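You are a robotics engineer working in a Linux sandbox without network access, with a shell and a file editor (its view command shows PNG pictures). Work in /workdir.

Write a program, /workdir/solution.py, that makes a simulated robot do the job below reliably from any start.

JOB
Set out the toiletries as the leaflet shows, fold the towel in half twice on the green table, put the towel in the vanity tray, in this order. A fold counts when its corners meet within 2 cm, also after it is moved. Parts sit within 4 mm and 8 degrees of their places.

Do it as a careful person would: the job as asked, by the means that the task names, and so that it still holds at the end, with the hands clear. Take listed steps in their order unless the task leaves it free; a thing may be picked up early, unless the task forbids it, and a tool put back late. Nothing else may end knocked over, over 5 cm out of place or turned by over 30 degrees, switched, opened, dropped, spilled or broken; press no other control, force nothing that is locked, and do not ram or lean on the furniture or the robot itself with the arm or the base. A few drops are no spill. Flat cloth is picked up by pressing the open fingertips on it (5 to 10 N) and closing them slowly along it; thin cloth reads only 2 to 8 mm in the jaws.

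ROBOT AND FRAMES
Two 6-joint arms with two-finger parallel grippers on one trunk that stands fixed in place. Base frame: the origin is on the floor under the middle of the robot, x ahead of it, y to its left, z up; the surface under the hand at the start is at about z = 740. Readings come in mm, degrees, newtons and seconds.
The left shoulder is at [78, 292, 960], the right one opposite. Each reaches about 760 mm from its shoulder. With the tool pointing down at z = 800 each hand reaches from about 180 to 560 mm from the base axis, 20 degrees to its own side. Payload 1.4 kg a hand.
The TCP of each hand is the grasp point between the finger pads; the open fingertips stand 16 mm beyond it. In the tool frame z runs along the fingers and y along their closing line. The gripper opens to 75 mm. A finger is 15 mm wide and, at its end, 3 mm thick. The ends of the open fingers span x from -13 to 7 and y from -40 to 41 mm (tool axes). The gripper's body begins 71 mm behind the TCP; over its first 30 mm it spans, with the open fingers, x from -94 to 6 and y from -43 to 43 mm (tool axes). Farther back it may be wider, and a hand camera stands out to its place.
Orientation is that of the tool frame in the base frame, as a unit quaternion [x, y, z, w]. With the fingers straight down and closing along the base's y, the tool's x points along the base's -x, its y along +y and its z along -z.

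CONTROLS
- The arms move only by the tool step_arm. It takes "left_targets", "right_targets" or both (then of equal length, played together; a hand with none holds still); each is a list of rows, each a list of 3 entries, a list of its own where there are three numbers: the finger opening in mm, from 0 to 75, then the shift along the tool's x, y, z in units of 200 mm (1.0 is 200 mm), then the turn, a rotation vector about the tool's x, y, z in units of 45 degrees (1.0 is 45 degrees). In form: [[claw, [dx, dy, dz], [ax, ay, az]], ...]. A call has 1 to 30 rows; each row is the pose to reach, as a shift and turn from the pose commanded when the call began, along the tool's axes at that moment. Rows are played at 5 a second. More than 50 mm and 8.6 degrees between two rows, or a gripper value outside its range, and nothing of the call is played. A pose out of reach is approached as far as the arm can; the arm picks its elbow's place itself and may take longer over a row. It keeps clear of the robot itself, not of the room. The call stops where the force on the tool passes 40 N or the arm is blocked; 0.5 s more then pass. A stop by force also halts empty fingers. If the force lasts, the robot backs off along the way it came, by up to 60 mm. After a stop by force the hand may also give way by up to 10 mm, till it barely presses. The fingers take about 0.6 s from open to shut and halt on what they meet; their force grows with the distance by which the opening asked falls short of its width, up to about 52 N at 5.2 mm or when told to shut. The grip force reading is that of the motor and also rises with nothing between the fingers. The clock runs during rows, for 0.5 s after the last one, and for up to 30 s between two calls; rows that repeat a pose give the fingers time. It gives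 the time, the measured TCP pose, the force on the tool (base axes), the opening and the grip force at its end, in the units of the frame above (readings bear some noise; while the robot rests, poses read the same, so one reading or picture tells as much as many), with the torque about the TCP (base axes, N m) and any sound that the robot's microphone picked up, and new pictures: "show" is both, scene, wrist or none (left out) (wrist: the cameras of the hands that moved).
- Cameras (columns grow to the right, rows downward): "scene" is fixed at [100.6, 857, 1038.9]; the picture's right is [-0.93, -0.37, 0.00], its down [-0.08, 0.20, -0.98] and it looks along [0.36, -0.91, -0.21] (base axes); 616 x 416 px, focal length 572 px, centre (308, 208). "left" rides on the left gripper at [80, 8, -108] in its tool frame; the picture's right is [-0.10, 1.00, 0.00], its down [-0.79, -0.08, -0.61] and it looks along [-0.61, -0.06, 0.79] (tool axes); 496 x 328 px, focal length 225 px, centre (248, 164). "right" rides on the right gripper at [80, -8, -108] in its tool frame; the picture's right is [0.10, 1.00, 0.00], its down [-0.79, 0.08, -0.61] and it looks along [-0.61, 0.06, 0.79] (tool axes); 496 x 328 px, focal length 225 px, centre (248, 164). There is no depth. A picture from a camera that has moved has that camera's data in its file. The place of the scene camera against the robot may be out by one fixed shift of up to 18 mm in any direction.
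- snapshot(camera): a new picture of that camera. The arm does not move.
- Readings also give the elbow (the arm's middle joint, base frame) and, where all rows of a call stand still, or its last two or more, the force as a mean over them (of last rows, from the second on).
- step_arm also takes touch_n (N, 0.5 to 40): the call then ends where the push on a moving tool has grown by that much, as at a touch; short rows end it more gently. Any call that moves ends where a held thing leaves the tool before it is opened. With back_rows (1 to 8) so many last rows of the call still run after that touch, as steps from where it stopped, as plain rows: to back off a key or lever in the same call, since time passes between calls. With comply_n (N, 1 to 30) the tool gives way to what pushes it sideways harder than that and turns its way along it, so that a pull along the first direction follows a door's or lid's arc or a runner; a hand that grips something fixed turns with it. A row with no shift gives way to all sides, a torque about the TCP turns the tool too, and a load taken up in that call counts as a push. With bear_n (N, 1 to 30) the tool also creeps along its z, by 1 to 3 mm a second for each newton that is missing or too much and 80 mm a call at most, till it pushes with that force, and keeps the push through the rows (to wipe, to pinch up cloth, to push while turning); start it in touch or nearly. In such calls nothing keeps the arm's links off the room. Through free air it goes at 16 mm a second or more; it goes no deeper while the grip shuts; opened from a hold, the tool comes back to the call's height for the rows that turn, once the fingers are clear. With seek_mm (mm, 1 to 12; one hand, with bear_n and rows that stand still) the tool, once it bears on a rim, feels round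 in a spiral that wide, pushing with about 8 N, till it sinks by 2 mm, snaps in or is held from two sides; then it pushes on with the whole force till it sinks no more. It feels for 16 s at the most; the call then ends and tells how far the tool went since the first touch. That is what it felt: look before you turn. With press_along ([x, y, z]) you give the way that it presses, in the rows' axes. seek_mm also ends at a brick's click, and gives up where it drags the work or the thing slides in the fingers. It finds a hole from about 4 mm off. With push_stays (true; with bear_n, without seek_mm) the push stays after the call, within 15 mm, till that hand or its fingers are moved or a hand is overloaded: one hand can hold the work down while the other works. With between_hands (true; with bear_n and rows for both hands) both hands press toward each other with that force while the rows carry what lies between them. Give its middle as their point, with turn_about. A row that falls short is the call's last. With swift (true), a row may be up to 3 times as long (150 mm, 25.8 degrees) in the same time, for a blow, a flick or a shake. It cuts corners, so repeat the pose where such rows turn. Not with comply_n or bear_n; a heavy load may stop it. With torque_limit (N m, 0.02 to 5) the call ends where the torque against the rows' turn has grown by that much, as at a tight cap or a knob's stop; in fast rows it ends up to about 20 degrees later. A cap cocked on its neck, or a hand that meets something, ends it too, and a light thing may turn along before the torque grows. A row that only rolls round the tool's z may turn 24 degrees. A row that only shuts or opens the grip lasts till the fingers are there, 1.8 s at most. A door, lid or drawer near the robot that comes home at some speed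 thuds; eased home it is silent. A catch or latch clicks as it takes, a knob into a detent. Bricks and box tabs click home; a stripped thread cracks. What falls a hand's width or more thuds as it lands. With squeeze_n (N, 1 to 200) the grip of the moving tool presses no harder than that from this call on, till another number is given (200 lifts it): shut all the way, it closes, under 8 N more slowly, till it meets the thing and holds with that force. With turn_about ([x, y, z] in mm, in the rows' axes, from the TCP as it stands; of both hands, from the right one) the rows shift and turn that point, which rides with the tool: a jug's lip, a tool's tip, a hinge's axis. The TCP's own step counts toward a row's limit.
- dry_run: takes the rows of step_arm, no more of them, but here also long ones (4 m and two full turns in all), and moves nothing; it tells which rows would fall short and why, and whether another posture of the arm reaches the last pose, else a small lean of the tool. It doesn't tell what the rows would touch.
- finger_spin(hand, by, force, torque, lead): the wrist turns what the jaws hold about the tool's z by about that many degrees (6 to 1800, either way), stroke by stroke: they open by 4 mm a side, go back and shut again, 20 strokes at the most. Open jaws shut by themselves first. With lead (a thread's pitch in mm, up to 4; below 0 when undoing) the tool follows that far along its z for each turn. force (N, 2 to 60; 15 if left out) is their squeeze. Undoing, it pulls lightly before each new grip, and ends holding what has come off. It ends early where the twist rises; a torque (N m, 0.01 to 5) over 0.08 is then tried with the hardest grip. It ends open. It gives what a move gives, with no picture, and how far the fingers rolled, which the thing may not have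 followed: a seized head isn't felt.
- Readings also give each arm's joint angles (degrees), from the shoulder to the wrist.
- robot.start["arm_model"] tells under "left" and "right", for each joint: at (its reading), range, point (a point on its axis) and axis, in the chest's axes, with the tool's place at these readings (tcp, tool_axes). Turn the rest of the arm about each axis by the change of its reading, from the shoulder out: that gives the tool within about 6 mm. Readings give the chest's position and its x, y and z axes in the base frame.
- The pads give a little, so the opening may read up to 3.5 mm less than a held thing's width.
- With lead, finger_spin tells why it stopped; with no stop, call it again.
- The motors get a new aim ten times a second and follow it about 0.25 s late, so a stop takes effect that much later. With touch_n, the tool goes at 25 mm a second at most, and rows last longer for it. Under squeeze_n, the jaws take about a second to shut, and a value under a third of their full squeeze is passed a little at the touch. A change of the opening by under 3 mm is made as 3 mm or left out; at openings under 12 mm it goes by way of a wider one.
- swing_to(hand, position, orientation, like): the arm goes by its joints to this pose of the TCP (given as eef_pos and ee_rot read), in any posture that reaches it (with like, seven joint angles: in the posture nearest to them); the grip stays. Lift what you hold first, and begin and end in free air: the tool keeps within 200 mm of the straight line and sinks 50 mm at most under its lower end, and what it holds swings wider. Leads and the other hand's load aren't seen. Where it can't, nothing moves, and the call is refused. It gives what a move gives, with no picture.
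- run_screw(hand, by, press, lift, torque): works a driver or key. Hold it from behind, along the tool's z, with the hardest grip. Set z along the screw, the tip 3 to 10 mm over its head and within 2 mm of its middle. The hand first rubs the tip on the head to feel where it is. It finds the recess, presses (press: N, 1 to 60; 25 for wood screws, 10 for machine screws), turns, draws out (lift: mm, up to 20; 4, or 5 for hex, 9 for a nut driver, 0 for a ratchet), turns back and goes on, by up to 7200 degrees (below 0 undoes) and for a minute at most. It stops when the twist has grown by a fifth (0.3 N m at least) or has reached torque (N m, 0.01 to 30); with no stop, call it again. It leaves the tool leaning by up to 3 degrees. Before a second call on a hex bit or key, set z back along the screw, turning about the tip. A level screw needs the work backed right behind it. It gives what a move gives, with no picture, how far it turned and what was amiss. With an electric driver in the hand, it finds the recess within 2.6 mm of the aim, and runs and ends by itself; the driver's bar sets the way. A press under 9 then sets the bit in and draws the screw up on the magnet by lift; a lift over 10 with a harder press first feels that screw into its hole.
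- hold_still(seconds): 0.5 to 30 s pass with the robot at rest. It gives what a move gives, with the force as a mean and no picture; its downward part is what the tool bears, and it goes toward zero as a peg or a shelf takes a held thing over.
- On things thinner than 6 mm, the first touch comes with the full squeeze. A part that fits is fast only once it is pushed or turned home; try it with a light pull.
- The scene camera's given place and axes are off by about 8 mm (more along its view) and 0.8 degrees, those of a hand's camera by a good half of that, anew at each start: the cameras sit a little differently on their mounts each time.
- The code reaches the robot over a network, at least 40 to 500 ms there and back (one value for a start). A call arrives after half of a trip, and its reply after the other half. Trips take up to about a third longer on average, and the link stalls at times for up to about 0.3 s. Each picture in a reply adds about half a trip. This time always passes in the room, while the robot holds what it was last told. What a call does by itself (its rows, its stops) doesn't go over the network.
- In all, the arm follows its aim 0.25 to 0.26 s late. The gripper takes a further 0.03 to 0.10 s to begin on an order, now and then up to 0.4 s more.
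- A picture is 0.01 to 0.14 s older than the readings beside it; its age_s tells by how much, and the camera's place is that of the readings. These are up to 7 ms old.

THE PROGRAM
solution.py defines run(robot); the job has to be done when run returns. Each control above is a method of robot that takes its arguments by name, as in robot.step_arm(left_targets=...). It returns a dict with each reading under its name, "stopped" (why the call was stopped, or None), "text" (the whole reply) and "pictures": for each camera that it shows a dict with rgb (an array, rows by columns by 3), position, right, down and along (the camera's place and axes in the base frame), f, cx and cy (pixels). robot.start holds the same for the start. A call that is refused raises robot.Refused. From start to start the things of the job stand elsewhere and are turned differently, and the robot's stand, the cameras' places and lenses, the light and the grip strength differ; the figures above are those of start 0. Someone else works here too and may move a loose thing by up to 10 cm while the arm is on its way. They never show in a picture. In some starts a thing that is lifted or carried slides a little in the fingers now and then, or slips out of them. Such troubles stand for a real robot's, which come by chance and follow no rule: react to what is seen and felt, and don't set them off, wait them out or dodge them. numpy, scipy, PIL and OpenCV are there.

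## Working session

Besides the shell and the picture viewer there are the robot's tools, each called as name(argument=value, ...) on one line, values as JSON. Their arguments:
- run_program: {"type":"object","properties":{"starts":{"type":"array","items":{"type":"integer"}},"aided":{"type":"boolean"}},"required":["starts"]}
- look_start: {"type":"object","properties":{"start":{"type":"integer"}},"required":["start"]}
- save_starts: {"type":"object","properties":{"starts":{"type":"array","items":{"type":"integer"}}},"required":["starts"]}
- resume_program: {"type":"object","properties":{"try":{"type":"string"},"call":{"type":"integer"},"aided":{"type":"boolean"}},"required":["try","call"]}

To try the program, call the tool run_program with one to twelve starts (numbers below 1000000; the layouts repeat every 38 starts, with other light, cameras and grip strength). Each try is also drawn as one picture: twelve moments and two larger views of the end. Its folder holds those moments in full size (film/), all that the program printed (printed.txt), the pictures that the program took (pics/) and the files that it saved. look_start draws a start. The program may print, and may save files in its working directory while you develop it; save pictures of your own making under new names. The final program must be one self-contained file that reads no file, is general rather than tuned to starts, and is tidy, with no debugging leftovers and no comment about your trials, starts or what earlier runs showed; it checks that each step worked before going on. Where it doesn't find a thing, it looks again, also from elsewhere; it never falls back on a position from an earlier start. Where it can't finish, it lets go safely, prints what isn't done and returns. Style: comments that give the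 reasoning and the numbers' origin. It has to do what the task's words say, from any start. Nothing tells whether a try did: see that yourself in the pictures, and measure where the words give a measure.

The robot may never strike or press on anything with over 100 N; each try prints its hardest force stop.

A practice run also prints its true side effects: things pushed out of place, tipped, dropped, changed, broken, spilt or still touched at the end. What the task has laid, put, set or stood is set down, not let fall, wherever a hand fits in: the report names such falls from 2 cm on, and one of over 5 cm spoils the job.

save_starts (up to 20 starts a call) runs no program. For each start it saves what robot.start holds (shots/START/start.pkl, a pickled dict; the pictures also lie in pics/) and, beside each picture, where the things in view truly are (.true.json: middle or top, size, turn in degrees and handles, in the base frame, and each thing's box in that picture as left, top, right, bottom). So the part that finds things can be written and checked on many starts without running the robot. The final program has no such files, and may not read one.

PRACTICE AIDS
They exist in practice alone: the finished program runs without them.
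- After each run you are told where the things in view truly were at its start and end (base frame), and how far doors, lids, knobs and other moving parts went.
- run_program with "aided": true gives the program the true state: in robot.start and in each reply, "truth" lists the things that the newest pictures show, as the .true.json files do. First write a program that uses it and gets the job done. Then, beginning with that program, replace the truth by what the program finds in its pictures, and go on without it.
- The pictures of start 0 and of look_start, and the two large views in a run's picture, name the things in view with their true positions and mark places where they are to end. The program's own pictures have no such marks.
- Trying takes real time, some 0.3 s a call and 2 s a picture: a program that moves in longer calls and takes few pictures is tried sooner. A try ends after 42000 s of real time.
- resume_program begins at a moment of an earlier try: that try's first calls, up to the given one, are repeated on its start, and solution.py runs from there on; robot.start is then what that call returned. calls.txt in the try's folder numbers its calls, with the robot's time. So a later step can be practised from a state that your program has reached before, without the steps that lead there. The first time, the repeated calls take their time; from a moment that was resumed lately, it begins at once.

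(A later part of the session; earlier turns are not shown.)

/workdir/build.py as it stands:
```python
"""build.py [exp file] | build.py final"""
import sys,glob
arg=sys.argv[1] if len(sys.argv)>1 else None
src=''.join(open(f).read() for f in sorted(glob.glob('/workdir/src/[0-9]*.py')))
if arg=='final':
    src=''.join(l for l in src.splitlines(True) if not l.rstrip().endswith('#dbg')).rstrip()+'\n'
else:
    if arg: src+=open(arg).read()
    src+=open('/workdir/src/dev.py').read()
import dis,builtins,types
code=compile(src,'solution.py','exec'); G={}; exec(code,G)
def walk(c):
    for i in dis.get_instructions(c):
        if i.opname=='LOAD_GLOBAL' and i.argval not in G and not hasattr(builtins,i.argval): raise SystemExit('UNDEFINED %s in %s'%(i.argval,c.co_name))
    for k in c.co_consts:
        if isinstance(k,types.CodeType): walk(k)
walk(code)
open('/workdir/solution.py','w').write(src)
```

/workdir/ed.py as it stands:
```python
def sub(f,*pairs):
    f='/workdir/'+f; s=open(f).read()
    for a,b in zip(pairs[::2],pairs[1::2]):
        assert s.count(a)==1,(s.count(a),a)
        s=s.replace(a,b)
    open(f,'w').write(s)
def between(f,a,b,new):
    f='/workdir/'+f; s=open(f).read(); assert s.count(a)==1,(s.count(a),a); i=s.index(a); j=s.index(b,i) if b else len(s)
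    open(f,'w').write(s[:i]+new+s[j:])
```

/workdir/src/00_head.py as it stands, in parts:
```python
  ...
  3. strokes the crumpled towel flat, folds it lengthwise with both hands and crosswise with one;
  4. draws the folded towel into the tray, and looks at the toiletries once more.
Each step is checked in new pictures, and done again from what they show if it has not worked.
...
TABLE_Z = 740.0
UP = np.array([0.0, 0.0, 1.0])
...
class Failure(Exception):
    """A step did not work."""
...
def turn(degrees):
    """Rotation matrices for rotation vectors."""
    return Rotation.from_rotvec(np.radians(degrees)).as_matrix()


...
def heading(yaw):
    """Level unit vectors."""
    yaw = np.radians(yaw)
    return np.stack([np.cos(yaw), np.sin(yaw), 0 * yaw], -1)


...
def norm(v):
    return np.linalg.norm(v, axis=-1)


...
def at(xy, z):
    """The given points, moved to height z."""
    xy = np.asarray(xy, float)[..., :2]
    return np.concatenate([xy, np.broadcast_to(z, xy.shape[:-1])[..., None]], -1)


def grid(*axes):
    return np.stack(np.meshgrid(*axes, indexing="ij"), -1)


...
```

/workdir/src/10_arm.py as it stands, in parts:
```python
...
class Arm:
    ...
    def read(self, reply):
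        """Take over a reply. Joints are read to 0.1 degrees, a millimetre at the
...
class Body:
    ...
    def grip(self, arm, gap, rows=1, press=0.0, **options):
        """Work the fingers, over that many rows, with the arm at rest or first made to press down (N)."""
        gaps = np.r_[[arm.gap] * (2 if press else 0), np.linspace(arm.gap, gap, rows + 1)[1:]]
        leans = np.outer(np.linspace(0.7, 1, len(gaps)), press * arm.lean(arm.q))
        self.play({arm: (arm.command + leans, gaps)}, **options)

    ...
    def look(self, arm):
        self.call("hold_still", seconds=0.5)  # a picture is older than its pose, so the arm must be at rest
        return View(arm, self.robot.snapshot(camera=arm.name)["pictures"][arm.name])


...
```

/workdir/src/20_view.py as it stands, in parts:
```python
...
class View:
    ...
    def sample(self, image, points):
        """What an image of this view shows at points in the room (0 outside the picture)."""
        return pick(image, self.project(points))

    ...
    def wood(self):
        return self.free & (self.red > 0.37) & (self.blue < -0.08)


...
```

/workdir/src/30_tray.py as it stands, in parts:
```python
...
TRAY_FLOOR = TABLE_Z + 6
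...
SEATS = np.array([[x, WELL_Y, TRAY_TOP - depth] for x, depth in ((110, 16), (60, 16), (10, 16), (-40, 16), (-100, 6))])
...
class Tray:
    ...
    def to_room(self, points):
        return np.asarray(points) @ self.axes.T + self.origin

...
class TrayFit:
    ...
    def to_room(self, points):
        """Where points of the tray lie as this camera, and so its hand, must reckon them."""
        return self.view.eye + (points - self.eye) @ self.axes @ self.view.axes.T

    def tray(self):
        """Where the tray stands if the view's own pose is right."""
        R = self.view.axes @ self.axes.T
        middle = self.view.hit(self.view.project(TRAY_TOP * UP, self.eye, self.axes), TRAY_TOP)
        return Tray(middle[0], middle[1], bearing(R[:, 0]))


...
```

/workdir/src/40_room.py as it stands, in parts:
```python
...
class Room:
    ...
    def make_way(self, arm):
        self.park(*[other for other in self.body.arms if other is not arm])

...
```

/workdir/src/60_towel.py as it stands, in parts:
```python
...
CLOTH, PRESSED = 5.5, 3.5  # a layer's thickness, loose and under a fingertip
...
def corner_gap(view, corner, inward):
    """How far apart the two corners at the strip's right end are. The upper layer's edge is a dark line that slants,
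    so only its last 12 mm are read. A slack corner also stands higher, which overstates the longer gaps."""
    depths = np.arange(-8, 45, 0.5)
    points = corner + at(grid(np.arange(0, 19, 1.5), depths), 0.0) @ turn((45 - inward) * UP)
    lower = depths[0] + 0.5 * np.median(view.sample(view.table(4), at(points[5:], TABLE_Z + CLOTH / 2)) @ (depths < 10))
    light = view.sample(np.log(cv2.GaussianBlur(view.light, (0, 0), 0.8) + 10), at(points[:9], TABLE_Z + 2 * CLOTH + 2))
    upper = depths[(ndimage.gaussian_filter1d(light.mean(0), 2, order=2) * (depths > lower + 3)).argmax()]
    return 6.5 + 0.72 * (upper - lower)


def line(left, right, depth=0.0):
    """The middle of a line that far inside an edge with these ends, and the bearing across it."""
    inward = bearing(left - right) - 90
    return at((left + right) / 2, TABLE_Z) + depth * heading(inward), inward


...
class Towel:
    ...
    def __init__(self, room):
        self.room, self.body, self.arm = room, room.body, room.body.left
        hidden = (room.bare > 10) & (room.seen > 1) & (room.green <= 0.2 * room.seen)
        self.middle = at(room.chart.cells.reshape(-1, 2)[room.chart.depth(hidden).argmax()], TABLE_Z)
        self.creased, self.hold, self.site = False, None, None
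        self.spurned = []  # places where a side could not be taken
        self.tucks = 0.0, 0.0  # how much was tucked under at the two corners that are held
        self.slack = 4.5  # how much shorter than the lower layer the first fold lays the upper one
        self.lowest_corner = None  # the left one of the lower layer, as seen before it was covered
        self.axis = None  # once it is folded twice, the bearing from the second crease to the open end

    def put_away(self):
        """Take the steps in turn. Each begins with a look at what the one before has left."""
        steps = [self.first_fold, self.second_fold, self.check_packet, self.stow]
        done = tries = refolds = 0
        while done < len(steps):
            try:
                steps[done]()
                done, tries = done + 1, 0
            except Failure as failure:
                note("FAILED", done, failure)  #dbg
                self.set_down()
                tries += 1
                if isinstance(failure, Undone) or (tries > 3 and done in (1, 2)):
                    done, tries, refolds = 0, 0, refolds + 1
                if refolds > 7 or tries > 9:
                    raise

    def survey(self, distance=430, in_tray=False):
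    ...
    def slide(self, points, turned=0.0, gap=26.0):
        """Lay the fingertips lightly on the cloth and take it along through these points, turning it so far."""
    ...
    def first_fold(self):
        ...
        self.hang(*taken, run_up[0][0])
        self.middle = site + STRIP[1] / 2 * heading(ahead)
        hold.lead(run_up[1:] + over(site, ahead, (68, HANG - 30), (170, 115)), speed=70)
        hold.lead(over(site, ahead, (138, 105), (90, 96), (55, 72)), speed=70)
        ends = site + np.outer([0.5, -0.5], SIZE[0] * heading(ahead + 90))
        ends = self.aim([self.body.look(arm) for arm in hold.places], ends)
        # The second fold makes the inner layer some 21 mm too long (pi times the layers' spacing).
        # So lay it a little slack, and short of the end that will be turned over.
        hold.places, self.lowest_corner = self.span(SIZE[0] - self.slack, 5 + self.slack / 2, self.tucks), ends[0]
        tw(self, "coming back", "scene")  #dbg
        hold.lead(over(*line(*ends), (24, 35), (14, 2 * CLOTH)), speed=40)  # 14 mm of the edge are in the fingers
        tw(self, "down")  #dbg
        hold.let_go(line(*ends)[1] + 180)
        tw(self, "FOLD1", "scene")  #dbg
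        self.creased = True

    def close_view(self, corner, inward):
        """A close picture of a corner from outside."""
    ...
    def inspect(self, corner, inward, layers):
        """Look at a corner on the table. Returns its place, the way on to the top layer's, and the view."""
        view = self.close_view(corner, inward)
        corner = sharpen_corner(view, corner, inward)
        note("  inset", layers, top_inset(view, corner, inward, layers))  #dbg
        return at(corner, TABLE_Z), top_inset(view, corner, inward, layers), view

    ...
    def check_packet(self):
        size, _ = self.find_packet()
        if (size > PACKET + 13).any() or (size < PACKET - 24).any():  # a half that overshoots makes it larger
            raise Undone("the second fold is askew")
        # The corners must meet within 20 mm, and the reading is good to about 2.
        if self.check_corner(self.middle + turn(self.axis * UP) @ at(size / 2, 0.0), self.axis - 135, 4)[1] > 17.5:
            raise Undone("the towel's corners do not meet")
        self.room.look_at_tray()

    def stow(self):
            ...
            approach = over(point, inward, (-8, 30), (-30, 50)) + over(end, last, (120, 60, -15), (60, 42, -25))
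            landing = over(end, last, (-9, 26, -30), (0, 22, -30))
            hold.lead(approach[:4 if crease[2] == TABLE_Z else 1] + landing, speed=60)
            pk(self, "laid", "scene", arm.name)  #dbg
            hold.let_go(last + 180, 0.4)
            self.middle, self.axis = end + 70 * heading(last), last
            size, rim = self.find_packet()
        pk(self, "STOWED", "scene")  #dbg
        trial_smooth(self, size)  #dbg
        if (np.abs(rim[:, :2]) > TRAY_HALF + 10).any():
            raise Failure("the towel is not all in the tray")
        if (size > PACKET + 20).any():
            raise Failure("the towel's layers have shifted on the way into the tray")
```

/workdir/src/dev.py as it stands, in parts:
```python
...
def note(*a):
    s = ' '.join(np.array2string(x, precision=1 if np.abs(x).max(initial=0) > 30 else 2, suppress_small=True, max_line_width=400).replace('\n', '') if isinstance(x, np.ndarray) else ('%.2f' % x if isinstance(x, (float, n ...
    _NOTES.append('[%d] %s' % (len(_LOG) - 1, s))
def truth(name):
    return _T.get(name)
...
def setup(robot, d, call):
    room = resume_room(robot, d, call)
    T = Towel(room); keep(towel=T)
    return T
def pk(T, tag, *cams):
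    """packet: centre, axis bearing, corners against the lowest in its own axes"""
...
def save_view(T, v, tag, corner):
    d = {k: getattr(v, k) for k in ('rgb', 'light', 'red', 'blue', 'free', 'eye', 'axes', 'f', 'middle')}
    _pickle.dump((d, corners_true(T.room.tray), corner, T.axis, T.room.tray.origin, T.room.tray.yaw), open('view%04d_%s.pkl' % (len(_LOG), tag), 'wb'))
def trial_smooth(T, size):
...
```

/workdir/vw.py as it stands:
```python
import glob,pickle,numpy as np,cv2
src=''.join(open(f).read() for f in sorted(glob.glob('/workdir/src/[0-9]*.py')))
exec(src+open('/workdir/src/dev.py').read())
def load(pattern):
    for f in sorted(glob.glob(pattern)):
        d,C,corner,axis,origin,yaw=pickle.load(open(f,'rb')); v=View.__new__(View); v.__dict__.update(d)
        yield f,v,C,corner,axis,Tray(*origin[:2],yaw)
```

```bash
cd /workdir && cat > exp/e35.py <<'E'
def run(robot):
    T = setup(robot, '103_start1243', 481); room = T.room; tray = room.tray; tray.filled = list(SEATS)
    T.axis = 91.5; T.middle = tray.to_room([-44.7, 29, TABLE_Z])
    corner = T.middle + turn(T.axis * UP) @ np.array([99, 73, 0])
    pk(T, "begin", "scene")
    room.make_way(T.arm)
    for length in (28, 36, 44, 44):
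        a = at(corner + turn(T.axis * UP) @ np.array([-60, -35, 0]), TRAY_FLOOR + 4 * PRESSED + 2)
        T.slide(np.linspace(a, a + length * heading(T.axis), 3))
        pk(T, "stroked", "scene"); note(truth('vanity tray_top')['top'])
E
python3 build.py exp/e35.py; grep -E "FOLD2|packet|inset 4|corner left" runs/103_start1257/notes.txt | grep -A3 FOLD2 | cut -c1-150
```

```text
[394] FOLD2 [[10,193,3],[4,0,22],[7,17,11],[-2,2,6]]   D [18]
[402] packet [-117.   515.6  740. ] 88.50 [202.8 142.1]
[405]   corner left [377.  441.9 742.8] -49.10 [0.76 1.  ]
[405]   inset 4 [  3.62 -14.6    0.  ]
```

resume_program(try="103_start1243", call=481, aided=true)

```text
start 1243: the program ran to its end; ended at 929 s after 23 calls; force stops 0; side effects: none; picture: runs/104_start1243/film.png
truly, at the start (base frame, mm): lotion bottle middle [306.0, 49.0, 779.0], turned 71.0 degrees; mouthwash bottle middle [393.0, 148.0, 779.0], turned -16.0 degrees; bath gel bottle middle [375.0, 214.0, 779.0], turned 80.0 degrees; dental kit middle [314.0, -73.0, 785.0], turned -21.0 degrees; wrapped soap middle [325.0, -300.0, 750.0], turned -52.0 degrees; towel middle [502.0, 281.0, 761.0], its own corners [[509.0, 315.0, 743.0], [551.0, 198.0, 744.0], [473.0, 180.0, 775.0], [433.0, 384.0, 743.0]], 30% lying open; green table top [630.0, 170.0, 740.0], turned -90.0 degrees; vanity tray top [520.0, -91.0, 746.0], turned -90.0 degrees; vanity tray middle [520.0, -125.0, 752.0], turned -90.0 degrees
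truly, at the end (base frame, mm): lotion bottle middle [629.0, -227.0, 787.0], turned 11.0 degrees; mouthwash bottle middle [581.0, -228.0, 787.0], turned -62.0 degrees; bath gel bottle middle [529.0, -228.0, 787.0], turned 36.0 degrees; dental kit middle [479.0, -229.0, 793.0], turned -90.0 degrees; wrapped soap middle [419.0, -228.0, 768.0], turned -91.0 degrees; towel middle [475.0, -72.0, 762.0], its own corners [[409.0, 1.0, 751.0], [422.0, 40.0, 782.0], [417.0, 7.0, 766.0], [421.0, 3.0, 770.0]], 25% lying open; green table top [630.0, 170.0, 740.0], turned -90.0 degrees; vanity tray top [520.0, -91.0, 746.0], turned -90.0 degrees; vanity tray middle [520.0, -125.0, 752.0], turned -90.0 degrees; leaflet middle [845.0, 98.0, 873.0], turned -92.0 degrees
```

```bash
cd /workdir && cat runs/104_start1243/notes.txt | cut -c1-200
```

```text
[482] begin mid [-41.  32.] axis 91 -177 size 192 131 top 784.00 z0 10 [[-15,1,22],[2,-4,11],[-2,1,7]] D 17
[486]   slid [  1.66 -10.55   0.97] [-6.6  3.5  1.4]
[488] stroked mid [-42.  35.] axis 89 -178 size 191 129 top 783.00 z0 13 [[-5,-1,23],[5,-4,8],[-2,1,6]] D 10
[488] [520.0, -91.0, 746.0]
[491]   slid [  0.97 -10.97   1.09] [-8.7  3.6  2.1]
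[493] stroked mid [-43.  39.] axis 89 -177 size 186 131 top 786.00 z0 12 [[2,-3,34],[5,-5,8],[-1,0,8]] D 7
[493] [520.0, -91.0, 746.0]
[496]   slid [  1.52 -12.01   0.76] [-6.   2.2  1.2]
[498] stroked mid [-45.  46.] axis 86 177 size 189 127 top 796.00 z0 9 [[21,-7,47],[5,-7,13],[-2,-4,16]] D 23
[498] [520.0, -91.0, 746.0]
[502]   slid [  1.56 -13.58   1.38] [-1.2 -2.3  1.6]
[504] stroked mid [-45.  53.] axis 85 174 size 189 128 top 794.00 z0 11 [[40,-10,31],[7,-7,15],[3,-12,19]] D 41
[504] [520.0, -91.0, 746.0]
[504] real 88.30 cpu 0.49
```

```bash
cd /workdir && cat > exp/e35.py <<'E'
def run(robot):
    T = setup(robot, '103_start1257', 405); room = T.room; tray = room.tray; tray.filled = list(SEATS)
    T.axis = 88.5; corner = np.array([377., 441.9, 740])
    pk(T, "begin", "scene")
    room.make_way(T.arm)
    for length, back, z in ((20, -50, 2), (20, -35, 2), (20, -50, 6)):
        a = at(corner + turn(T.axis * UP) @ np.array([back, -30, 0]), TABLE_Z + 4 * PRESSED + z)
        T.slide(np.linspace(a, a + length * heading(T.axis), 3))
        pk(T, "stroked", "scene")
        corner = T.inspect(corner, T.axis - 135, 4)[0]
E
python3 build.py exp/e35.py; python3 - <<'E'
import re,glob,numpy as np
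rows=[]
for d in sorted(glob.glob('runs/*_start*')):
    if int(d[5:8])<72: continue
    try: T=open(d+'/notes.txt').read()
    except OSError: continue
    for m in re.finditer(r'FOLD2 \S+ +D \[(\d+)\](?:(?!FOLD2).)*?inset 4 \[(.*?)\]',T,re.S):
        rows.append((round(np.linalg.norm(np.array(m[2].split(),float)),1),int(m[1])))
R=np.array(sorted(rows)); print(len(R)); print([tuple(r) for r in R[R[:,0]>14].tolist()]); print('low reading, high truth',[tuple(r) for r in R[(R[:,0]<=14)&(R[:,1]>17)].tolist()])
E
```

```text
121
[(14.1, 15.0), (14.6, 19.0), (14.9, 17.0), (15.0, 12.0), (15.0, 13.0), (15.0, 14.0), (15.0, 15.0), (15.0, 16.0), (15.0, 17.0), (15.0, 18.0), (15.1, 14.0), (15.2, 17.0), (15.5, 14.0), (15.7, 15.0), (15.8, 17.0), (16.0, 12.0), (16.0, 16.0), (16.0, 16.0), (16.0, 17.0), (16.0, 19.0), (16.1, 17.0), (16.3, 11.0), (16.5, 13.0), (16.5, 14.0), (16.8, 17.0), (16.8, 25.0), (17.0, 14.0), (17.4, 13.0), (17.5, 16.0), (17.6, 16.0), (18.0, 18.0), (18.1, 17.0), (18.2, 19.0), (18.6, 19.0), (19.0, 14.0), (20.0, 19.0), (23.1, 23.0)]
low reading, high truth [(4.0, 25.0), (5.7, 21.0), (10.1, 18.0), (12.0, 18.0), (13.1, 19.0)]
```

resume_program(try="103_start1257", call=405, aided=true)

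```text
start 1257: the program ran to its end; ended at 775 s after 28 calls; force stops 0; side effects: none; picture: runs/105_start1257/film.png
truly, at the start (base frame, mm): lotion bottle middle [403.0, 119.0, 779.0], turned -58.0 degrees; mouthwash bottle middle [442.0, -349.0, 779.0], turned -98.0 degrees; bath gel bottle middle [524.0, 89.0, 779.0], turned -15.0 degrees; dental kit middle [383.0, -205.0, 785.0], turned 98.0 degrees; wrapped soap middle [372.0, -386.0, 750.0], turned 74.0 degrees; towel middle [537.0, 314.0, 761.0], its own corners [[525.0, 342.0, 743.0], [629.0, 270.0, 743.0], [586.0, 215.0, 754.0], [420.0, 358.0, 743.0]], 29% lying open; green table top [680.0, 120.0, 740.0], turned -90.0 degrees; vanity tray top [570.0, -141.0, 746.0], turned -90.0 degrees; vanity tray middle [570.0, -175.0, 752.0], turned -90.0 degrees
truly, at the end (base frame, mm): lotion bottle middle [680.0, -277.0, 787.0], turned -107.0 degrees; mouthwash bottle middle [631.0, -278.0, 787.0], turned -86.0 degrees; bath gel bottle middle [579.0, -278.0, 787.0], turned -53.0 degrees; dental kit middle [530.0, -279.0, 793.0], turned 90.0 degrees; wrapped soap middle [470.0, -278.0, 768.0], turned 86.0 degrees; towel middle [432.0, 373.0, 752.0], its own corners [[374.0, 466.0, 743.0], [376.0, 466.0, 764.0], [382.0, 483.0, 755.0], [372.0, 468.0, 749.0]], 27% lying open; green table top [680.0, 120.0, 740.0], turned -90.0 degrees; vanity tray top [570.0, -141.0, 746.0], turned -90.0 degrees; vanity tray middle [570.0, -175.0, 752.0], turned -90.0 degrees
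```

```bash
cd /workdir && cat runs/105_start1257/notes.txt | cut -c1-200
```

```text
[406] begin mid [-130.  515.] axis 88 178 size 200 131 top 778.00 z0 3 [[0,-4,22],[17,-7,11],[2,2,6]] D 18
[410]   slid [-1.88 -5.03 -0.18] [-3.9 -3.3  3.7]
[412] stroked mid [-131.  522.] axis 87 177 size 200 132 top 777.00 z0 3 [[0,-4,22],[17,-7,11],[2,2,6]] D 18
[415]   corner left [377.  453.2 742.8] -50.30 [0.75 1.  ]
[415]   inset 4 [  2.58 -16.07   0.  ]
[419]   slid [-2.45 -3.83 -0.68] [-3.7 -2.9  3. ]
[421] stroked mid [-134.  534.] axis 86 176 size 200 132 top 777.00 z0 3 [[0,-3,21],[17,-7,12],[2,2,6]] D 18
[424]   corner left [375.8 466.3 742.8] -51.50 [0.76 1.  ]
[424]   inset 4 [  1.58 -16.05   0.  ]
[428]   slid [-4.25 -2.8  -2.55] [-2.3 -2.3  2. ]
[430] stroked mid [-138.  548.] axis 85 175 size 199 132 top 776.00 z0 3 [[0,-2,21],[18,-7,12],[2,2,6]] D 18
[433]   corner left [375.1 482.5 742.8] -52.70 [0.76 1.  ]
[433]   inset 4 [  0.55 -17.02   0.  ]
[433] real 66.43 cpu 0.75
```

```bash
cd /workdir && cat > vw2.py <<'E'
from vw import *
import sys
np.set_printoptions(linewidth=200,suppress=True,precision=1)
def ts(view, corner, axis, dark=0.5, lo=15, hi=46, far=32, blur=2):
    depths = np.arange(-18, 45, 0.5)
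    points = corner - at(grid(np.arange(lo, hi, 1.5), depths)[..., ::-1], -4 * CLOTH) @ turn(-axis * UP)
    light = ndimage.gaussian_filter(view.sample(np.log(view.light + 10), points), (blur, 1))
    cloth = (view.sample(view.wood(), points) < 0.5) & (light > np.median(light[:, depths > 10], 1)[:, None] - dark)
    inside = depths - depths[ndimage.binary_opening(cloth, np.ones((1, 7))).argmax(1), None]
    lines = ndimage.gaussian_filter1d(light, 2.5, order=2) * (inside > 7) * (inside < far)
    return np.median(np.take_along_axis(inside, lines.argmax(1)[:, None], 1)), -np.median(inside[:,36])
D=list(load('runs/1[0-9][0-9]_start*/view*_axis.pkl'))
for kw in (dict(dark=.35),dict(dark=.5),dict(dark=.7),dict(lo=20,hi=50),dict(lo=12,hi=60),dict(blur=4),{}):
  rows=[];names=[]
  for f,v,C,corner,axis,tray in D:
    P=(C-corner)@turn(axis*UP); o=np.argsort(P[:,2]); P=P[o]
    if P[3,0]>P[2,0] and P[3,2]-P[2,2]<3: P[[2,3]]=P[[3,2]]
    rows.append((P[:3,0].max()-P[3,0],*ts(v,corner,axis,**kw))); names.append(f[14:27])
  R=np.array(rows); b=np.polyfit(R[:,1],R[:,0],1); e=R[:,1]-R[:,0]; print(kw,b,'%.1f %.1f %.1f %.1f'%(e.mean(),e.std(),e.min(),e.max()))
print(' | '.join('%s %s'%(n[:4],r) for n,r in zip(names,R)))
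E
python3 vw2.py; sed -n 1,60p an27.py | cut -c1-220
```

```text
{'dark': 0.35} [ 1.  -1.5] 2.2 1.7 -1.0 6.2
{'dark': 0.5} [ 0.8 -0.3] 3.1 2.8 -0.5 12.1
{'dark': 0.7} [ 0.8 -1. ] 3.8 2.9 -0.5 12.6
{'lo': 20, 'hi': 50} [ 0.9 -0.9] 2.7 2.8 -1.0 12.6
{'lo': 12, 'hi': 60} [ 1.  -2.5] 2.8 2.8 -1.0 12.6
{'blur': 4} [ 0.8 -0.1] 3.0 2.9 -0.5 12.6
{} [ 0.8 -0.3] 3.1 2.8 -0.5 12.1
1234 [12.8 20.  -3.5] | 1234 [11.8 18.5 -4. ] | 1234 [10.8 18.  -3.5] | 1243 [16.9 20.  -8.5] | 1243 [16.9 20.5 -9. ] | 1243 [16.9 19.5 -9.5] | 1252 [13.9 19.  -4.5] | 1252 [13.9 18.5 -5.5] | 1252 [12.9 16.5 -5. ] | 1255 [22.  21.5 -3. ] | 1255 [18.  18.5 -3. ] | 1255 [17. 18. -3.] | 1256 [10.8 12.5 -2.5] | 1256 [  3.9  16.  -16. ] | 1256 [ 2.9 15.  -4. ] | 1257 [16.1 17.5 -7. ] | 1257 [13.1 15.  -7.5] | 1257 [ 9.1 11.  -7.5] | 1258 [15.9 18.5 -6. ] | 1258 [17.  18.5 -6. ] | 1258 [ 6.  8. -6.] | 1262 [16.9 19.5 -4.5] | 1262 [16.9 20.  -5. ] | 1262 [14.9 18.5 -4. ] | 1263 [13.9 16.5 -2.5] | 1263 [ 9.9 12.5 -2.5] | 1263 [ 9.9 11.5 -3. ] | 1264 [13.9 15.5 -3. ] | 1264 [11.9 14.  -3.5] | 1264 [11. 12. -1.] | 1271 [12.  14.5 -9. ] | 1271 [ 11.   13.5 -10.5] | 1271 [ 10.   13.  -11.5] | 1288 [13. 13. -2.] | 1288 [12.8 13.  -2.5] | 1288 [12.8 13.  -2.5]
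"""overshoot of the upper layer at the left corner: reading against truth"""
import sys,re,glob,numpy as np
np.set_printoptions(linewidth=200,suppress=True,precision=1)
rows=[];names=[]
for run in sys.argv[1:]:
  for d in sorted(glob.glob(f'runs/{run}_start*')):
    try: T=open(d+'/notes.txt').read()
    except OSError: continue
    if '] site' not in T: continue
    yaw=np.radians(float(re.search(r'\] site \[.*?\] (-?\d+)',T)[1])); A=np.array([[np.cos(yaw),-np.sin(yaw)],[np.sin(yaw),np.cos(yaw)],[0,0]])
    parts=T.split('] FOLD1 ')
    for before,part in zip(parts,parts[1:]):
        P=np.array(eval(re.match(r'(\[\[.*?\]\])',part)[1]),float)
        m=re.search(r'corner left \[(.*?)\].*\n.*inset 2 \[(.*?)\]',part.split('FAILED')[0]); 
        if not m: continue
        low=np.array(re.findall(r'corner left \[(.*?)\]',before)[-1].split(),float)
        L=sorted(np.flatnonzero(P[:,1]>0),key=lambda i:P[i,2])
        if len(L)!=2: continue
        f=re.search(r'FOLD2 .* D \[(\d+)\]',part); s=re.search(r'STOWED .* D (\d+)',part)
        rows.append((*((np.array(m[1].split(),float)-low)@A),*(np.array(m[2].split(),float)@A),*(P[L[1]]-P[L[0]])[:2],int(f[1]) if f else -1,int(s[1]) if s else -1)); names.append(d[5:])
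R=np.array(rows); print(len(R),np.corrcoef(R[:,1],R[:,5])[0,1],(R[:,5]-R[:,1]).mean(),(R[:,5]-R[:,1]).std())
for i in np.argsort(R[:,1])[-12:]: print(R[i],names[i])
print()
for i in np.argsort(np.hypot(R[:,4],R[:,5]))[-12:]: print(R[i],names[i])
```

```bash
cd /workdir && python3 - <<'E'
from ed import *
sub('src/60_towel.py',
'''def line(left, right, depth=0.0):''',
'''def top_shortfall(view, corner, axis):
    """How far the top layer ends short of the others near this corner of the packet in the tray. Seen along the axis,
    its edge is the darkest line on the cloth, and looks 2 mm too far in since it lies higher."""
    depths = np.arange(-18, 45, 0.5)
    points = corner - at(grid(np.arange(15, 46, 1.5), depths)[..., ::-1], -4 * CLOTH) @ turn(-axis * UP)
    light = ndimage.gaussian_filter(view.sample(np.log(view.light + 10), points), (2, 1))
    cloth = (view.sample(view.wood(), points) < 0.5) & (light > np.median(light[:, depths > 10], 1)[:, None] - 0.35)
    inside = depths - depths[ndimage.binary_opening(cloth, np.ones((1, 7))).argmax(1), None]
    lines = ndimage.gaussian_filter1d(light, 2.5, order=2) * (inside > 5) * (inside < 34)
    clear = lines.max(1) > 0.005  # an edge gives 0.009 or more, the grain about 0.002
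    return np.median((inside[np.arange(len(lines)), lines.argmax(1)] - 2) * clear)


def line(left, right, depth=0.0):''',
'''    upper = depths[(ndimage.gaussian_filter1d(light.mean(0), 2, order=2) * (depths > lower + 3)).argmax()]
''','''    upper = depths[(ndimage.gaussian_filter1d(light.mean(0), 2, order=2) * (np.abs(depths - lower - 16) < 13)).argmax()]
''',
"5 + self.slack / 2","6 + self.slack / 2",
'''        # The corners must meet within 20 mm, and the reading is good to about 2.
''','''        # The corners must meet within 20 mm. Near that limit the reading errs toward too much.
''',
"4)[1] > 17.5:","4)[1] > 19.5:",
'''                if refolds > 7 or tries > 9:
                    raise
''','''                if refolds > 11 or tries > 9:
                    raise
        self.smooth()
''',
'''        trial_smooth(self, size)  #dbg
''','',
'''            raise Failure("the towel's layers have shifted on the way into the tray")
''','''            raise Failure("the towel's layers have shifted on the way into the tray")
        self.open_corner = at(self.middle + turn(self.axis * UP) @ at(size / 2, 0.0), TRAY_FLOOR)

    def smooth(self):
        """The grip on the crease draws the top layer back. Stroke it out again while the tray's wall holds the others.
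        Of a stroke of 24 mm the soft arm takes 11 and the cloth's stretch about 7, so the layer moves by some 6."""
        corner, out, across = self.open_corner, heading(self.axis), heading(self.axis - 90)
        start = corner - 58 * out + 35 * across + (4 * PRESSED + 2) * UP
        self.room.make_way(self.arm)
        for strokes_left in (3, 2, 1, 0):
            self.body.grip(self.arm, 0)
            short = top_shortfall(self.close_view(corner + 20 * across, self.axis + 180), corner, self.axis)
            save_view(self, self.body.look(self.arm), 'axis', corner); pk(self, "SMOOTHED", "scene"); note("top layer", short)  #dbg
            if short < 15 or not strokes_left:
                break
            self.slide(np.linspace(start, start + 24 * out, 3))
        if short > 20:
            raise Failure("the towel's corners no longer meet in the tray")
''',
'''        self.axis = None  # once it is folded twice, the bearing from the second crease to the open end
''','''        self.axis = None  # once it is folded twice, the bearing from the second crease to the open end
        self.open_corner = None  # once it is in the tray, where its own four corners lie
''')
sub('src/00_head.py','''  4. draws the folded towel into the tray, and looks at the toiletries once more.''','''  4. draws the folded towel into the tray, smooths it there, and looks at the toiletries once more.''')
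E
python3 - <<'E'
from vw import *
e=[]
for f,v,C,corner,axis,tray in load('runs/1[0-9][0-9]_start*/view*_axis.pkl'):
    P=(C-corner)@turn(axis*UP); o=np.argsort(P[:,2]); P=P[o]
    if P[3,0]>P[2,0] and P[3,2]-P[2,2]<3: P[[2,3]]=P[[3,2]]
    e.append((round(P[:3,0].max()-P[3,0]),float(top_shortfall(v,corner,axis))))
print(sorted(e))
E
python3 build.py
```

```text
[(3, 5.0), (4, 5.0), (6, 5.0), (9, 8.5), (10, 8.5), (10, 9.5), (10, 10.5), (11, 9.0), (11, 9.5), (11, 11.0), (11, 14.0), (12, 11.5), (12, 12.0), (12, 16.0), (13, 10.5), (13, 10.5), (13, 11.0), (13, 12.5), (13, 14.0), (13, 17.0), (14, 13.0), (14, 13.5), (14, 16.0), (14, 16.5), (15, 16.5), (16, 15.0), (16, 15.5), (17, 15.5), (17, 16.0), (17, 17.0), (17, 17.5), (17, 17.5), (17, 17.5), (17, 18.0), (18, 16.0), (22, 19.0)]
```

run_program(starts=[1251,1255,1265,1266,1267,1268,1269,1270,1272,1274,1275,1311], aided=true)

```text
start 1251: the program ran to its end; ended at 1124 s after 687 calls; force stops 0; side effects: none; picture: runs/106_start1251/film.png
truly, at the start (base frame, mm): lotion bottle middle [468.0, -318.0, 779.0], turned 162.0 degrees; mouthwash bottle middle [342.0, -114.0, 779.0], turned 21.0 degrees; bath gel bottle middle [355.0, 53.0, 779.0], turned -141.0 degrees; dental kit middle [432.0, 57.0, 785.0], turned 46.0 degrees; wrapped soap middle [332.0, -245.0, 750.0], turned -83.0 degrees; towel middle [448.0, 294.0, 761.0], its own corners [[448.0, 334.0, 743.0], [525.0, 232.0, 743.0], [462.0, 184.0, 751.0], [349.0, 374.0, 743.0]], 28% lying open; green table top [630.0, 170.0, 740.0], turned -90.0 degrees; vanity tray top [520.0, -91.0, 746.0], turned -90.0 degrees; vanity tray middle [520.0, -125.0, 752.0], turned -90.0 degrees
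truly, at the end (base frame, mm): lotion bottle middle [629.0, -227.0, 787.0], turned 162.0 degrees; mouthwash bottle middle [581.0, -228.0, 787.0], turned 1.0 degrees; bath gel bottle middle [531.0, -228.0, 787.0], turned -166.0 degrees; dental kit middle [479.0, -229.0, 793.0], turned -90.0 degrees; wrapped soap middle [420.0, -230.0, 768.0], turned -99.0 degrees; towel middle [476.0, -99.0, 759.0], its own corners [[411.0, -5.0, 749.0], [412.0, -10.0, 769.0], [413.0, 2.0, 759.0], [409.0, -5.0, 755.0]], 25% lying open; green table top [630.0, 170.0, 740.0], turned -90.0 degrees; vanity tray top [520.0, -91.0, 746.0], turned -90.0 degrees; vanity tray middle [520.0, -125.0, 752.0], turned -90.0 degrees

start 1255: the program ran to its end; ended at 962 s after 497 calls; force stops 0; side effects: none; picture: runs/106_start1255/film.png
truly, at the start (base frame, mm): lotion bottle middle [430.0, 69.0, 779.0], turned 90.0 degrees; mouthwash bottle middle [443.0, -75.0, 779.0], turned 164.0 degrees; bath gel bottle middle [449.0, -278.0, 779.0], turned 85.0 degrees; dental kit middle [400.0, -146.0, 785.0], turned -89.0 degrees; wrapped soap middle [544.0, -404.0, 750.0], turned -158.0 degrees; towel middle [536.0, 372.0, 762.0], its own corners [[544.0, 408.0, 743.0], [600.0, 292.0, 743.0], [539.0, 264.0, 770.0], [454.0, 470.0, 743.0]], 30% lying open; green table top [730.0, 170.0, 740.0], turned -90.0 degrees; vanity tray top [620.0, -91.0, 746.0], turned -90.0 degrees; vanity tray middle [620.0, -125.0, 752.0], turned -90.0 degrees
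truly, at the end (base frame, mm): lotion bottle middle [730.0, -228.0, 787.0], turned 51.0 degrees; mouthwash bottle middle [681.0, -228.0, 787.0], turned -164.0 degrees; bath gel bottle middle [630.0, -229.0, 787.0], turned 85.0 degrees; dental kit middle [581.0, -229.0, 793.0], turned -89.0 degrees; wrapped soap middle [520.0, -229.0, 768.0], turned -162.0 degrees; towel middle [577.0, -97.0, 759.0], its own corners [[511.0, -5.0, 749.0], [508.0, -9.0, 772.0], [515.0, 4.0, 759.0], [513.0, -4.0, 755.0]], 25% lying open; green table top [730.0, 170.0, 740.0], turned -90.0 degrees; vanity tray top [620.0, -91.0, 746.0], turned -90.0 degrees

start 1265: the program ran to its end; ended at 864 s after 563 calls; force stops 0; side effects: none; picture: runs/106_start1265/film.png
truly, at the start (base frame, mm): lotion bottle middle [330.0, -195.0, 779.0], turned 93.0 degrees; mouthwash bottle middle [295.0, -38.0, 779.0], turned -113.0 degrees; bath gel bottle middle [358.0, -44.0, 779.0], turned -7.0 degrees; dental kit middle [335.0, -323.0, 785.0], turned 57.0 degrees; wrapped soap middle [385.0, -432.0, 750.0], turned 158.0 degrees; towel middle [460.0, 178.0, 761.0], its own corners [[469.0, 211.0, 743.0], [531.0, 104.0, 743.0], [464.0, 73.0, 748.0], [368.0, 282.0, 743.0]], 31% lying open; green table top [630.0, 70.0, 740.0], turned -90.0 degrees; vanity tray top [520.0, -191.0, 746.0], turned -90.0 degrees; vanity tray middle [520.0, -225.0, 752.0], turned -90.0 degrees
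truly, at the end (base frame, mm): lotion bottle middle [630.0, -328.0, 787.0], turned 42.0 degrees; mouthwash bottle middle [580.0, -328.0, 787.0], turned -169.0 degrees; bath gel bottle middle [531.0, -328.0, 787.0], turned -55.0 degrees; dental kit middle [480.0, -328.0, 793.0], turned 89.0 degrees; wrapped soap middle [419.0, -328.0, 768.0], turned 174.0 degrees; towel middle [477.0, -196.0, 759.0], its own corners [[406.0, -109.0, 751.0], [406.0, -110.0, 769.0], [411.0, -98.0, 762.0], [405.0, -107.0, 758.0]], 25% lying open; green table top [630.0, 70.0, 740.0], turned -90.0 degrees; vanity tray top [520.0, -191.0, 746.0], turned -90.0 degrees; vanity tray middle [520.0, -225.0, 752.0], turned -90.0 degrees

start 1266: the program ran to its end; ended at 15083 s after 7981 calls; force stops 0; side effects: none; picture: runs/106_start1266/film.png
truly, at the start (base frame, mm): lotion bottle middle [290.0, 30.0, 779.0], turned -125.0 degrees; mouthwash bottle middle [487.0, 19.0, 779.0], turned 154.0 degrees; bath gel bottle middle [298.0, -378.0, 779.0], turned -109.0 degrees; dental kit middle [380.0, -458.0, 785.0], turned -127.0 degrees; wrapped soap middle [368.0, -540.0, 750.0], turned -67.0 degrees; towel middle [415.0, 198.0, 761.0], its own corners [[430.0, 236.0, 743.0], [464.0, 119.0, 744.0], [377.0, 79.0, 743.0], [354.0, 315.0, 743.0]], 31% lying open; green table top [580.0, 20.0, 740.0], turned -90.0 degrees; vanity tray top [470.0, -241.0, 746.0], turned -90.0 degrees; vanity tray middle [470.0, -275.0, 752.0], turned -90.0 degrees
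truly, at the end (base frame, mm): lotion bottle middle [579.0, -378.0, 787.0], turned 152.0 degrees; mouthwash bottle middle [529.0, -378.0, 787.0], turned 97.0 degrees; bath gel bottle middle [481.0, -379.0, 787.0], turned -99.0 degrees; dental kit middle [431.0, -378.0, 793.0], turned -89.0 degrees; wrapped soap middle [371.0, -379.0, 768.0], turned -59.0 degrees; towel middle [427.0, 325.0, 752.0], its own corners [[477.0, 314.0, 768.0], [393.0, 332.0, 743.0], [423.0, 554.0, 746.0], [331.0, 228.0, 774.0]], 50% lying open; green table top [580.0, 20.0, 740.0], turned -90.0 degrees; vanity tray top [470.0, -241.0, 746.0], turned -90.0 degrees; vanity tray middle [470.0, -275.0, 752.0], turned -90.0 degrees
Stopped, since the towel could not be spread out. Not done: fold the towel twice and put it in the tray.

start 1267: the program ran to its end; ended at 779 s after 444 calls; force stops 0; side effects: none; picture: runs/106_start1267/film.png
truly, at the start (base frame, mm): lotion bottle middle [270.0, 115.0, 779.0], turned -143.0 degrees; mouthwash bottle middle [284.0, -80.0, 779.0], turned -58.0 degrees; bath gel bottle middle [272.0, -160.0, 779.0], turned 47.0 degrees; dental kit middle [286.0, -343.0, 785.0], turned 84.0 degrees; wrapped soap middle [260.0, -235.0, 750.0], turned -89.0 degrees; towel middle [490.0, 289.0, 761.0], its own corners [[498.0, 322.0, 743.0], [557.0, 204.0, 743.0], [498.0, 183.0, 768.0], [399.0, 400.0, 743.0]], 30% lying open; green table top [580.0, 170.0, 740.0], turned -90.0 degrees; vanity tray top [470.0, -91.0, 746.0], turned -90.0 degrees; vanity tray middle [470.0, -125.0, 752.0], turned -90.0 degrees
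truly, at the end (base frame, mm): lotion bottle middle [581.0, -228.0, 787.0], turned 153.0 degrees; mouthwash bottle middle [530.0, -228.0, 787.0], turned -117.0 degrees; bath gel bottle middle [481.0, -228.0, 787.0], turned 5.0 degrees; dental kit middle [430.0, -229.0, 793.0], turned 90.0 degrees; wrapped soap middle [370.0, -229.0, 768.0], turned -165.0 degrees; towel middle [428.0, -98.0, 759.0], its own corners [[358.0, -7.0, 749.0], [359.0, -11.0, 769.0], [362.0, 1.0, 760.0], [360.0, -5.0, 755.0]], 25% lying open; green table top [580.0, 170.0, 740.0], turned -90.0 degrees; vanity tray top [470.0, -91.0, 746.0], turned -90.0 degrees; vanity tray middle [470.0, -125.0, 752.0], turned -90.0 degrees

start 1268: the program ran to its end; ended at 783 s after 507 calls; force stops 0; side effects: none; picture: runs/106_start1268/film.png
truly, at the start (base frame, mm): lotion bottle middle [405.0, 69.0, 779.0], turned -114.0 degrees; mouthwash bottle middle [339.0, -371.0, 779.0], turned -129.0 degrees; bath gel bottle middle [312.0, -265.0, 779.0], turned 114.0 degrees; dental kit middle [335.0, -155.0, 785.0], turned -96.0 degrees; wrapped soap middle [453.0, -19.0, 750.0], turned 155.0 degrees; towel middle [496.0, 232.0, 763.0], its own corners [[497.0, 270.0, 743.0], [568.0, 167.0, 744.0], [500.0, 126.0, 768.0], [399.0, 317.0, 743.0]], 28% lying open; green table top [630.0, 70.0, 740.0], turned -90.0 degrees; vanity tray top [520.0, -191.0, 746.0], turned -90.0 degrees; vanity tray middle [520.0, -225.0, 752.0], turned -90.0 degrees
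truly, at the end (base frame, mm): lotion bottle middle [629.0, -329.0, 787.0], turned -163.0 degrees; mouthwash bottle middle [580.0, -328.0, 787.0], turned -94.0 degrees; bath gel bottle middle [531.0, -329.0, 787.0], turned 81.0 degrees; dental kit middle [479.0, -329.0, 793.0], turned -90.0 degrees; wrapped soap middle [420.0, -329.0, 768.0], turned 122.0 degrees; towel middle [484.0, -193.0, 759.0], its own corners [[418.0, -99.0, 749.0], [422.0, -103.0, 773.0], [424.0, -91.0, 767.0], [420.0, -98.0, 756.0]], 26% lying open; green table top [630.0, 70.0, 740.0], turned -90.0 degrees; vanity tray top [520.0, -191.0, 746.0], turned -90.0 degrees; vanity tray middle [520.0, -225.0, 752.0], turned -90.0 degrees

start 1269: the program ran to its end; ended at 1185 s after 678 calls; force stops 0; side effects: none; picture: runs/106_start1269/film.png
truly, at the start (base frame, mm): lotion bottle middle [565.0, 114.0, 779.0], turned 4.0 degrees; mouthwash bottle middle [372.0, -79.0, 779.0], turned -161.0 degrees; bath gel bottle middle [460.0, -393.0, 779.0], turned -28.0 degrees; dental kit middle [347.0, -332.0, 785.0], turned -27.0 degrees; wrapped soap middle [381.0, -211.0, 750.0], turned -54.0 degrees; towel middle [590.0, 283.0, 762.0], its own corners [[591.0, 318.0, 743.0], [655.0, 212.0, 744.0], [584.0, 178.0, 767.0], [499.0, 371.0, 743.0]], 27% lying open; vanity tray top [570.0, -141.0, 746.0], turned -90.0 degrees; vanity tray middle [570.0, -175.0, 752.0], turned -90.0 degrees
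truly, at the end (base frame, mm): lotion bottle middle [680.0, -279.0, 787.0], turned -29.0 degrees; mouthwash bottle middle [630.0, -278.0, 787.0], turned 160.0 degrees; bath gel bottle middle [581.0, -279.0, 787.0], turned -11.0 degrees; dental kit middle [529.0, -279.0, 793.0], turned -91.0 degrees; wrapped soap middle [470.0, -279.0, 768.0], turned -71.0 degrees; towel middle [525.0, -148.0, 759.0], its own corners [[457.0, -59.0, 749.0], [456.0, -53.0, 770.0], [457.0, -54.0, 760.0], [458.0, -57.0, 755.0]], 25% lying open; green table top [680.0, 120.0, 740.0], turned -90.0 degrees; vanity tray top [570.0, -141.0, 746.0], turned -90.0 degrees; vanity tray middle [570.0, -175.0, 752.0], turned -90.0 degrees

start 1270: the program ran to its end; ended at 707 s after 465 calls; force stops 0; side effects: none; picture: runs/106_start1270/film.png
truly, at the start (base frame, mm): lotion bottle middle [335.0, 105.0, 779.0], turned 105.0 degrees; mouthwash bottle middle [391.0, 128.0, 779.0], turned -112.0 degrees; bath gel bottle middle [267.0, -137.0, 779.0], turned -45.0 degrees; dental kit middle [266.0, -340.0, 785.0], turned 44.0 degrees; wrapped soap middle [391.0, -355.0, 750.0], turned -179.0 degrees; towel middle [445.0, 325.0, 762.0], its own corners [[455.0, 360.0, 743.0], [507.0, 245.0, 744.0], [432.0, 222.0, 775.0], [371.0, 429.0, 743.0]], 28% lying open; green table top [580.0, 120.0, 740.0], turned -90.0 degrees; vanity tray top [470.0, -141.0, 746.0], turned -90.0 degrees; vanity tray middle [470.0, -175.0, 752.0], turned -90.0 degrees
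truly, at the end (base frame, mm): lotion bottle middle [580.0, -279.0, 787.0], turned 48.0 degrees; mouthwash bottle middle [529.0, -277.0, 787.0], turned -171.0 degrees; bath gel bottle middle [481.0, -279.0, 787.0], turned -86.0 degrees; dental kit middle [431.0, -278.0, 793.0], turned 90.0 degrees; wrapped soap middle [370.0, -280.0, 768.0], turned -120.0 degrees; towel middle [428.0, -144.0, 759.0], its own corners [[359.0, -54.0, 749.0], [361.0, -54.0, 771.0], [366.0, -41.0, 767.0], [361.0, -54.0, 756.0]], 26% lying open; green table top [580.0, 120.0, 740.0], turned -90.0 degrees; vanity tray top [470.0, -141.0, 746.0], turned -90.0 degrees; vanity tray middle [470.0, -175.0, 752.0], turned -90.0 degrees

start 1272: the program ran to its end; ended at 823 s after 516 calls; force stops 0; side effects: none; picture: runs/106_start1272/film.png
truly, at the start (base frame, mm): lotion bottle middle [430.0, 13.0, 779.0], turned 128.0 degrees; mouthwash bottle middle [344.0, -117.0, 779.0], turned 152.0 degrees; bath gel bottle middle [405.0, -411.0, 779.0], turned -161.0 degrees; dental kit middle [360.0, -515.0, 785.0], turned 126.0 degrees; wrapped soap middle [334.0, -284.0, 750.0], turned 35.0 degrees; towel middle [524.0, 189.0, 762.0], its own corners [[513.0, 224.0, 743.0], [621.0, 156.0, 743.0], [572.0, 96.0, 769.0], [410.0, 230.0, 743.0]], 28% lying open; green table top [630.0, 70.0, 740.0], turned -90.0 degrees; vanity tray top [520.0, -191.0, 746.0], turned -90.0 degrees; vanity tray middle [520.0, -225.0, 752.0], turned -90.0 degrees
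truly, at the end (base frame, mm): lotion bottle middle [629.0, -328.0, 787.0], turned 92.0 degrees; mouthwash bottle middle [579.0, -328.0, 787.0], turned 119.0 degrees; bath gel bottle middle [530.0, -328.0, 787.0], turned -139.0 degrees; dental kit middle [481.0, -329.0, 793.0], turned -90.0 degrees; wrapped soap middle [419.0, -329.0, 768.0], turned 51.0 degrees; towel middle [485.0, -188.0, 759.0], its own corners [[424.0, -94.0, 761.0], [426.0, -100.0, 779.0], [427.0, -89.0, 777.0], [425.0, -93.0, 768.0]], 26% lying open; green table top [630.0, 70.0, 740.0], turned -90.0 degrees; vanity tray top [520.0, -191.0, 746.0], turned -90.0 degrees; vanity tray middle [520.0, -225.0, 752.0], turned -90.0 degrees

start 1274: the program ran to its end; ended at 2574 s after 1460 calls; force stops 0; side effects: none; picture: runs/106_start1274/film.png
truly, at the start (base frame, mm): lotion bottle middle [345.0, -52.0, 779.0], turned -56.0 degrees; mouthwash bottle middle [310.0, -337.0, 779.0], turned -49.0 degrees; bath gel bottle middle [333.0, -175.0, 779.0], turned 53.0 degrees; dental kit middle [319.0, -260.0, 785.0], turned 114.0 degrees; wrapped soap middle [366.0, -526.0, 750.0], turned -54.0 degrees; towel middle [447.0, 196.0, 763.0], its own corners [[444.0, 230.0, 743.0], [530.0, 156.0, 743.0], [480.0, 97.0, 760.0], [348.0, 262.0, 743.0]], 28% lying open; green table top [630.0, 20.0, 740.0], turned -90.0 degrees; vanity tray top [520.0, -241.0, 746.0], turned -90.0 degrees; vanity tray middle [520.0, -275.0, 752.0], turned -90.0 degrees
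truly, at the end (base frame, mm): lotion bottle middle [629.0, -378.0, 787.0], turned -119.0 degrees; mouthwash bottle middle [580.0, -378.0, 787.0], turned -8.0 degrees; bath gel bottle middle [531.0, -379.0, 787.0], turned 35.0 degrees; dental kit middle [479.0, -379.0, 793.0], turned 90.0 degrees; wrapped soap middle [419.0, -378.0, 768.0], turned -25.0 degrees; towel middle [487.0, -247.0, 759.0], its own corners [[428.0, -145.0, 761.0], [429.0, -149.0, 755.0], [431.0, -149.0, 749.0], [424.0, -157.0, 768.0]], 26% lying open; green table top [630.0, 20.0, 740.0], turned -90.0 degrees; vanity tray top [520.0, -241.0, 746.0], turned -90.0 degrees; vanity tray middle [520.0, -275.0, 752.0], turned -90.0 degrees

start 1275: the program ran to its end; ended at 1024 s after 541 calls; force stops 0; side effects: none; picture: runs/106_start1275/film.png
truly, at the start (base frame, mm): lotion bottle middle [396.0, -180.0, 779.0], turned -53.0 degrees; mouthwash bottle middle [417.0, 122.0, 779.0], turned -24.0 degrees; bath gel bottle middle [454.0, 18.0, 779.0], turned 48.0 degrees; dental kit middle [509.0, -386.0, 785.0], turned -48.0 degrees; wrapped soap middle [368.0, -276.0, 750.0], turned -147.0 degrees; towel middle [524.0, 220.0, 762.0], its own corners [[530.0, 251.0, 743.0], [578.0, 137.0, 744.0], [502.0, 116.0, 774.0], [445.0, 323.0, 743.0]], 28% lying open; green table top [680.0, 120.0, 740.0], turned -90.0 degrees; vanity tray top [570.0, -141.0, 746.0], turned -90.0 degrees; vanity tray middle [570.0, -175.0, 752.0], turned -90.0 degrees
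truly, at the end (base frame, mm): lotion bottle middle [679.0, -279.0, 787.0], turned -76.0 degrees; mouthwash bottle middle [630.0, -279.0, 787.0], turned -75.0 degrees; bath gel bottle middle [579.0, -279.0, 787.0], turned 3.0 degrees; dental kit middle [530.0, -279.0, 793.0], turned -91.0 degrees; wrapped soap middle [470.0, -280.0, 768.0], turned -151.0 degrees; towel middle [525.0, -146.0, 759.0], its own corners [[468.0, -51.0, 749.0], [451.0, -62.0, 766.0], [452.0, -51.0, 761.0], [461.0, -52.0, 755.0]], 26% lying open; green table top [680.0, 120.0, 740.0], turned -90.0 degrees; vanity tray top [570.0, -141.0, 746.0], turned -90.0 degrees; vanity tray middle [570.0, -175.0, 752.0], turned -90.0 degrees

start 1311: the program ran to its end; ended at 1020 s after 651 calls; force stops 0; side effects: none; picture: runs/106_start1311/film.png
truly, at the start (base frame, mm): lotion bottle middle [235.0, 246.0, 779.0], turned -159.0 degrees; mouthwash bottle middle [397.0, 119.0, 779.0], turned -100.0 degrees; bath gel bottle middle [389.0, 295.0, 779.0], turned -135.0 degrees; dental kit middle [433.0, 67.0, 785.0], turned -46.0 degrees; wrapped soap middle [536.0, -25.0, 750.0], turned -45.0 degrees; towel middle [313.0, 524.0, 761.0], its own corners [[291.0, 548.0, 743.0], [411.0, 520.0, 744.0], [382.0, 442.0, 765.0], [192.0, 518.0, 743.0]], 29% lying open; green table top [467.0, 495.0, 740.0], turned -45.0 degrees; vanity tray top [573.0, 233.0, 746.0], turned -45.0 degrees; leaflet middle [669.0, 507.0, 873.0], turned -48.0 degrees; vanity tray middle [598.0, 209.0, 752.0], turned -45.0 degrees
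truly, at the end (base frame, mm): lotion bottle middle [748.0, 213.0, 787.0], turned -82.0 degrees; mouthwash bottle middle [713.0, 178.0, 787.0], turned -76.0 degrees; bath gel bottle middle [676.0, 142.0, 787.0], turned -130.0 degrees; dental kit middle [641.0, 108.0, 793.0], turned -44.0 degrees; wrapped soap middle [600.0, 64.0, 768.0], turned -17.0 degrees; towel middle [556.0, 202.0, 759.0], its own corners [[448.0, 236.0, 749.0], [451.0, 230.0, 770.0], [442.0, 238.0, 762.0], [443.0, 229.0, 754.0]], 25% lying open; green table top [467.0, 495.0, 740.0], turned -45.0 degrees; vanity tray top [573.0, 233.0, 746.0], turned -45.0 degrees; leaflet middle [669.0, 507.0, 873.0], turned -48.0 degrees
```

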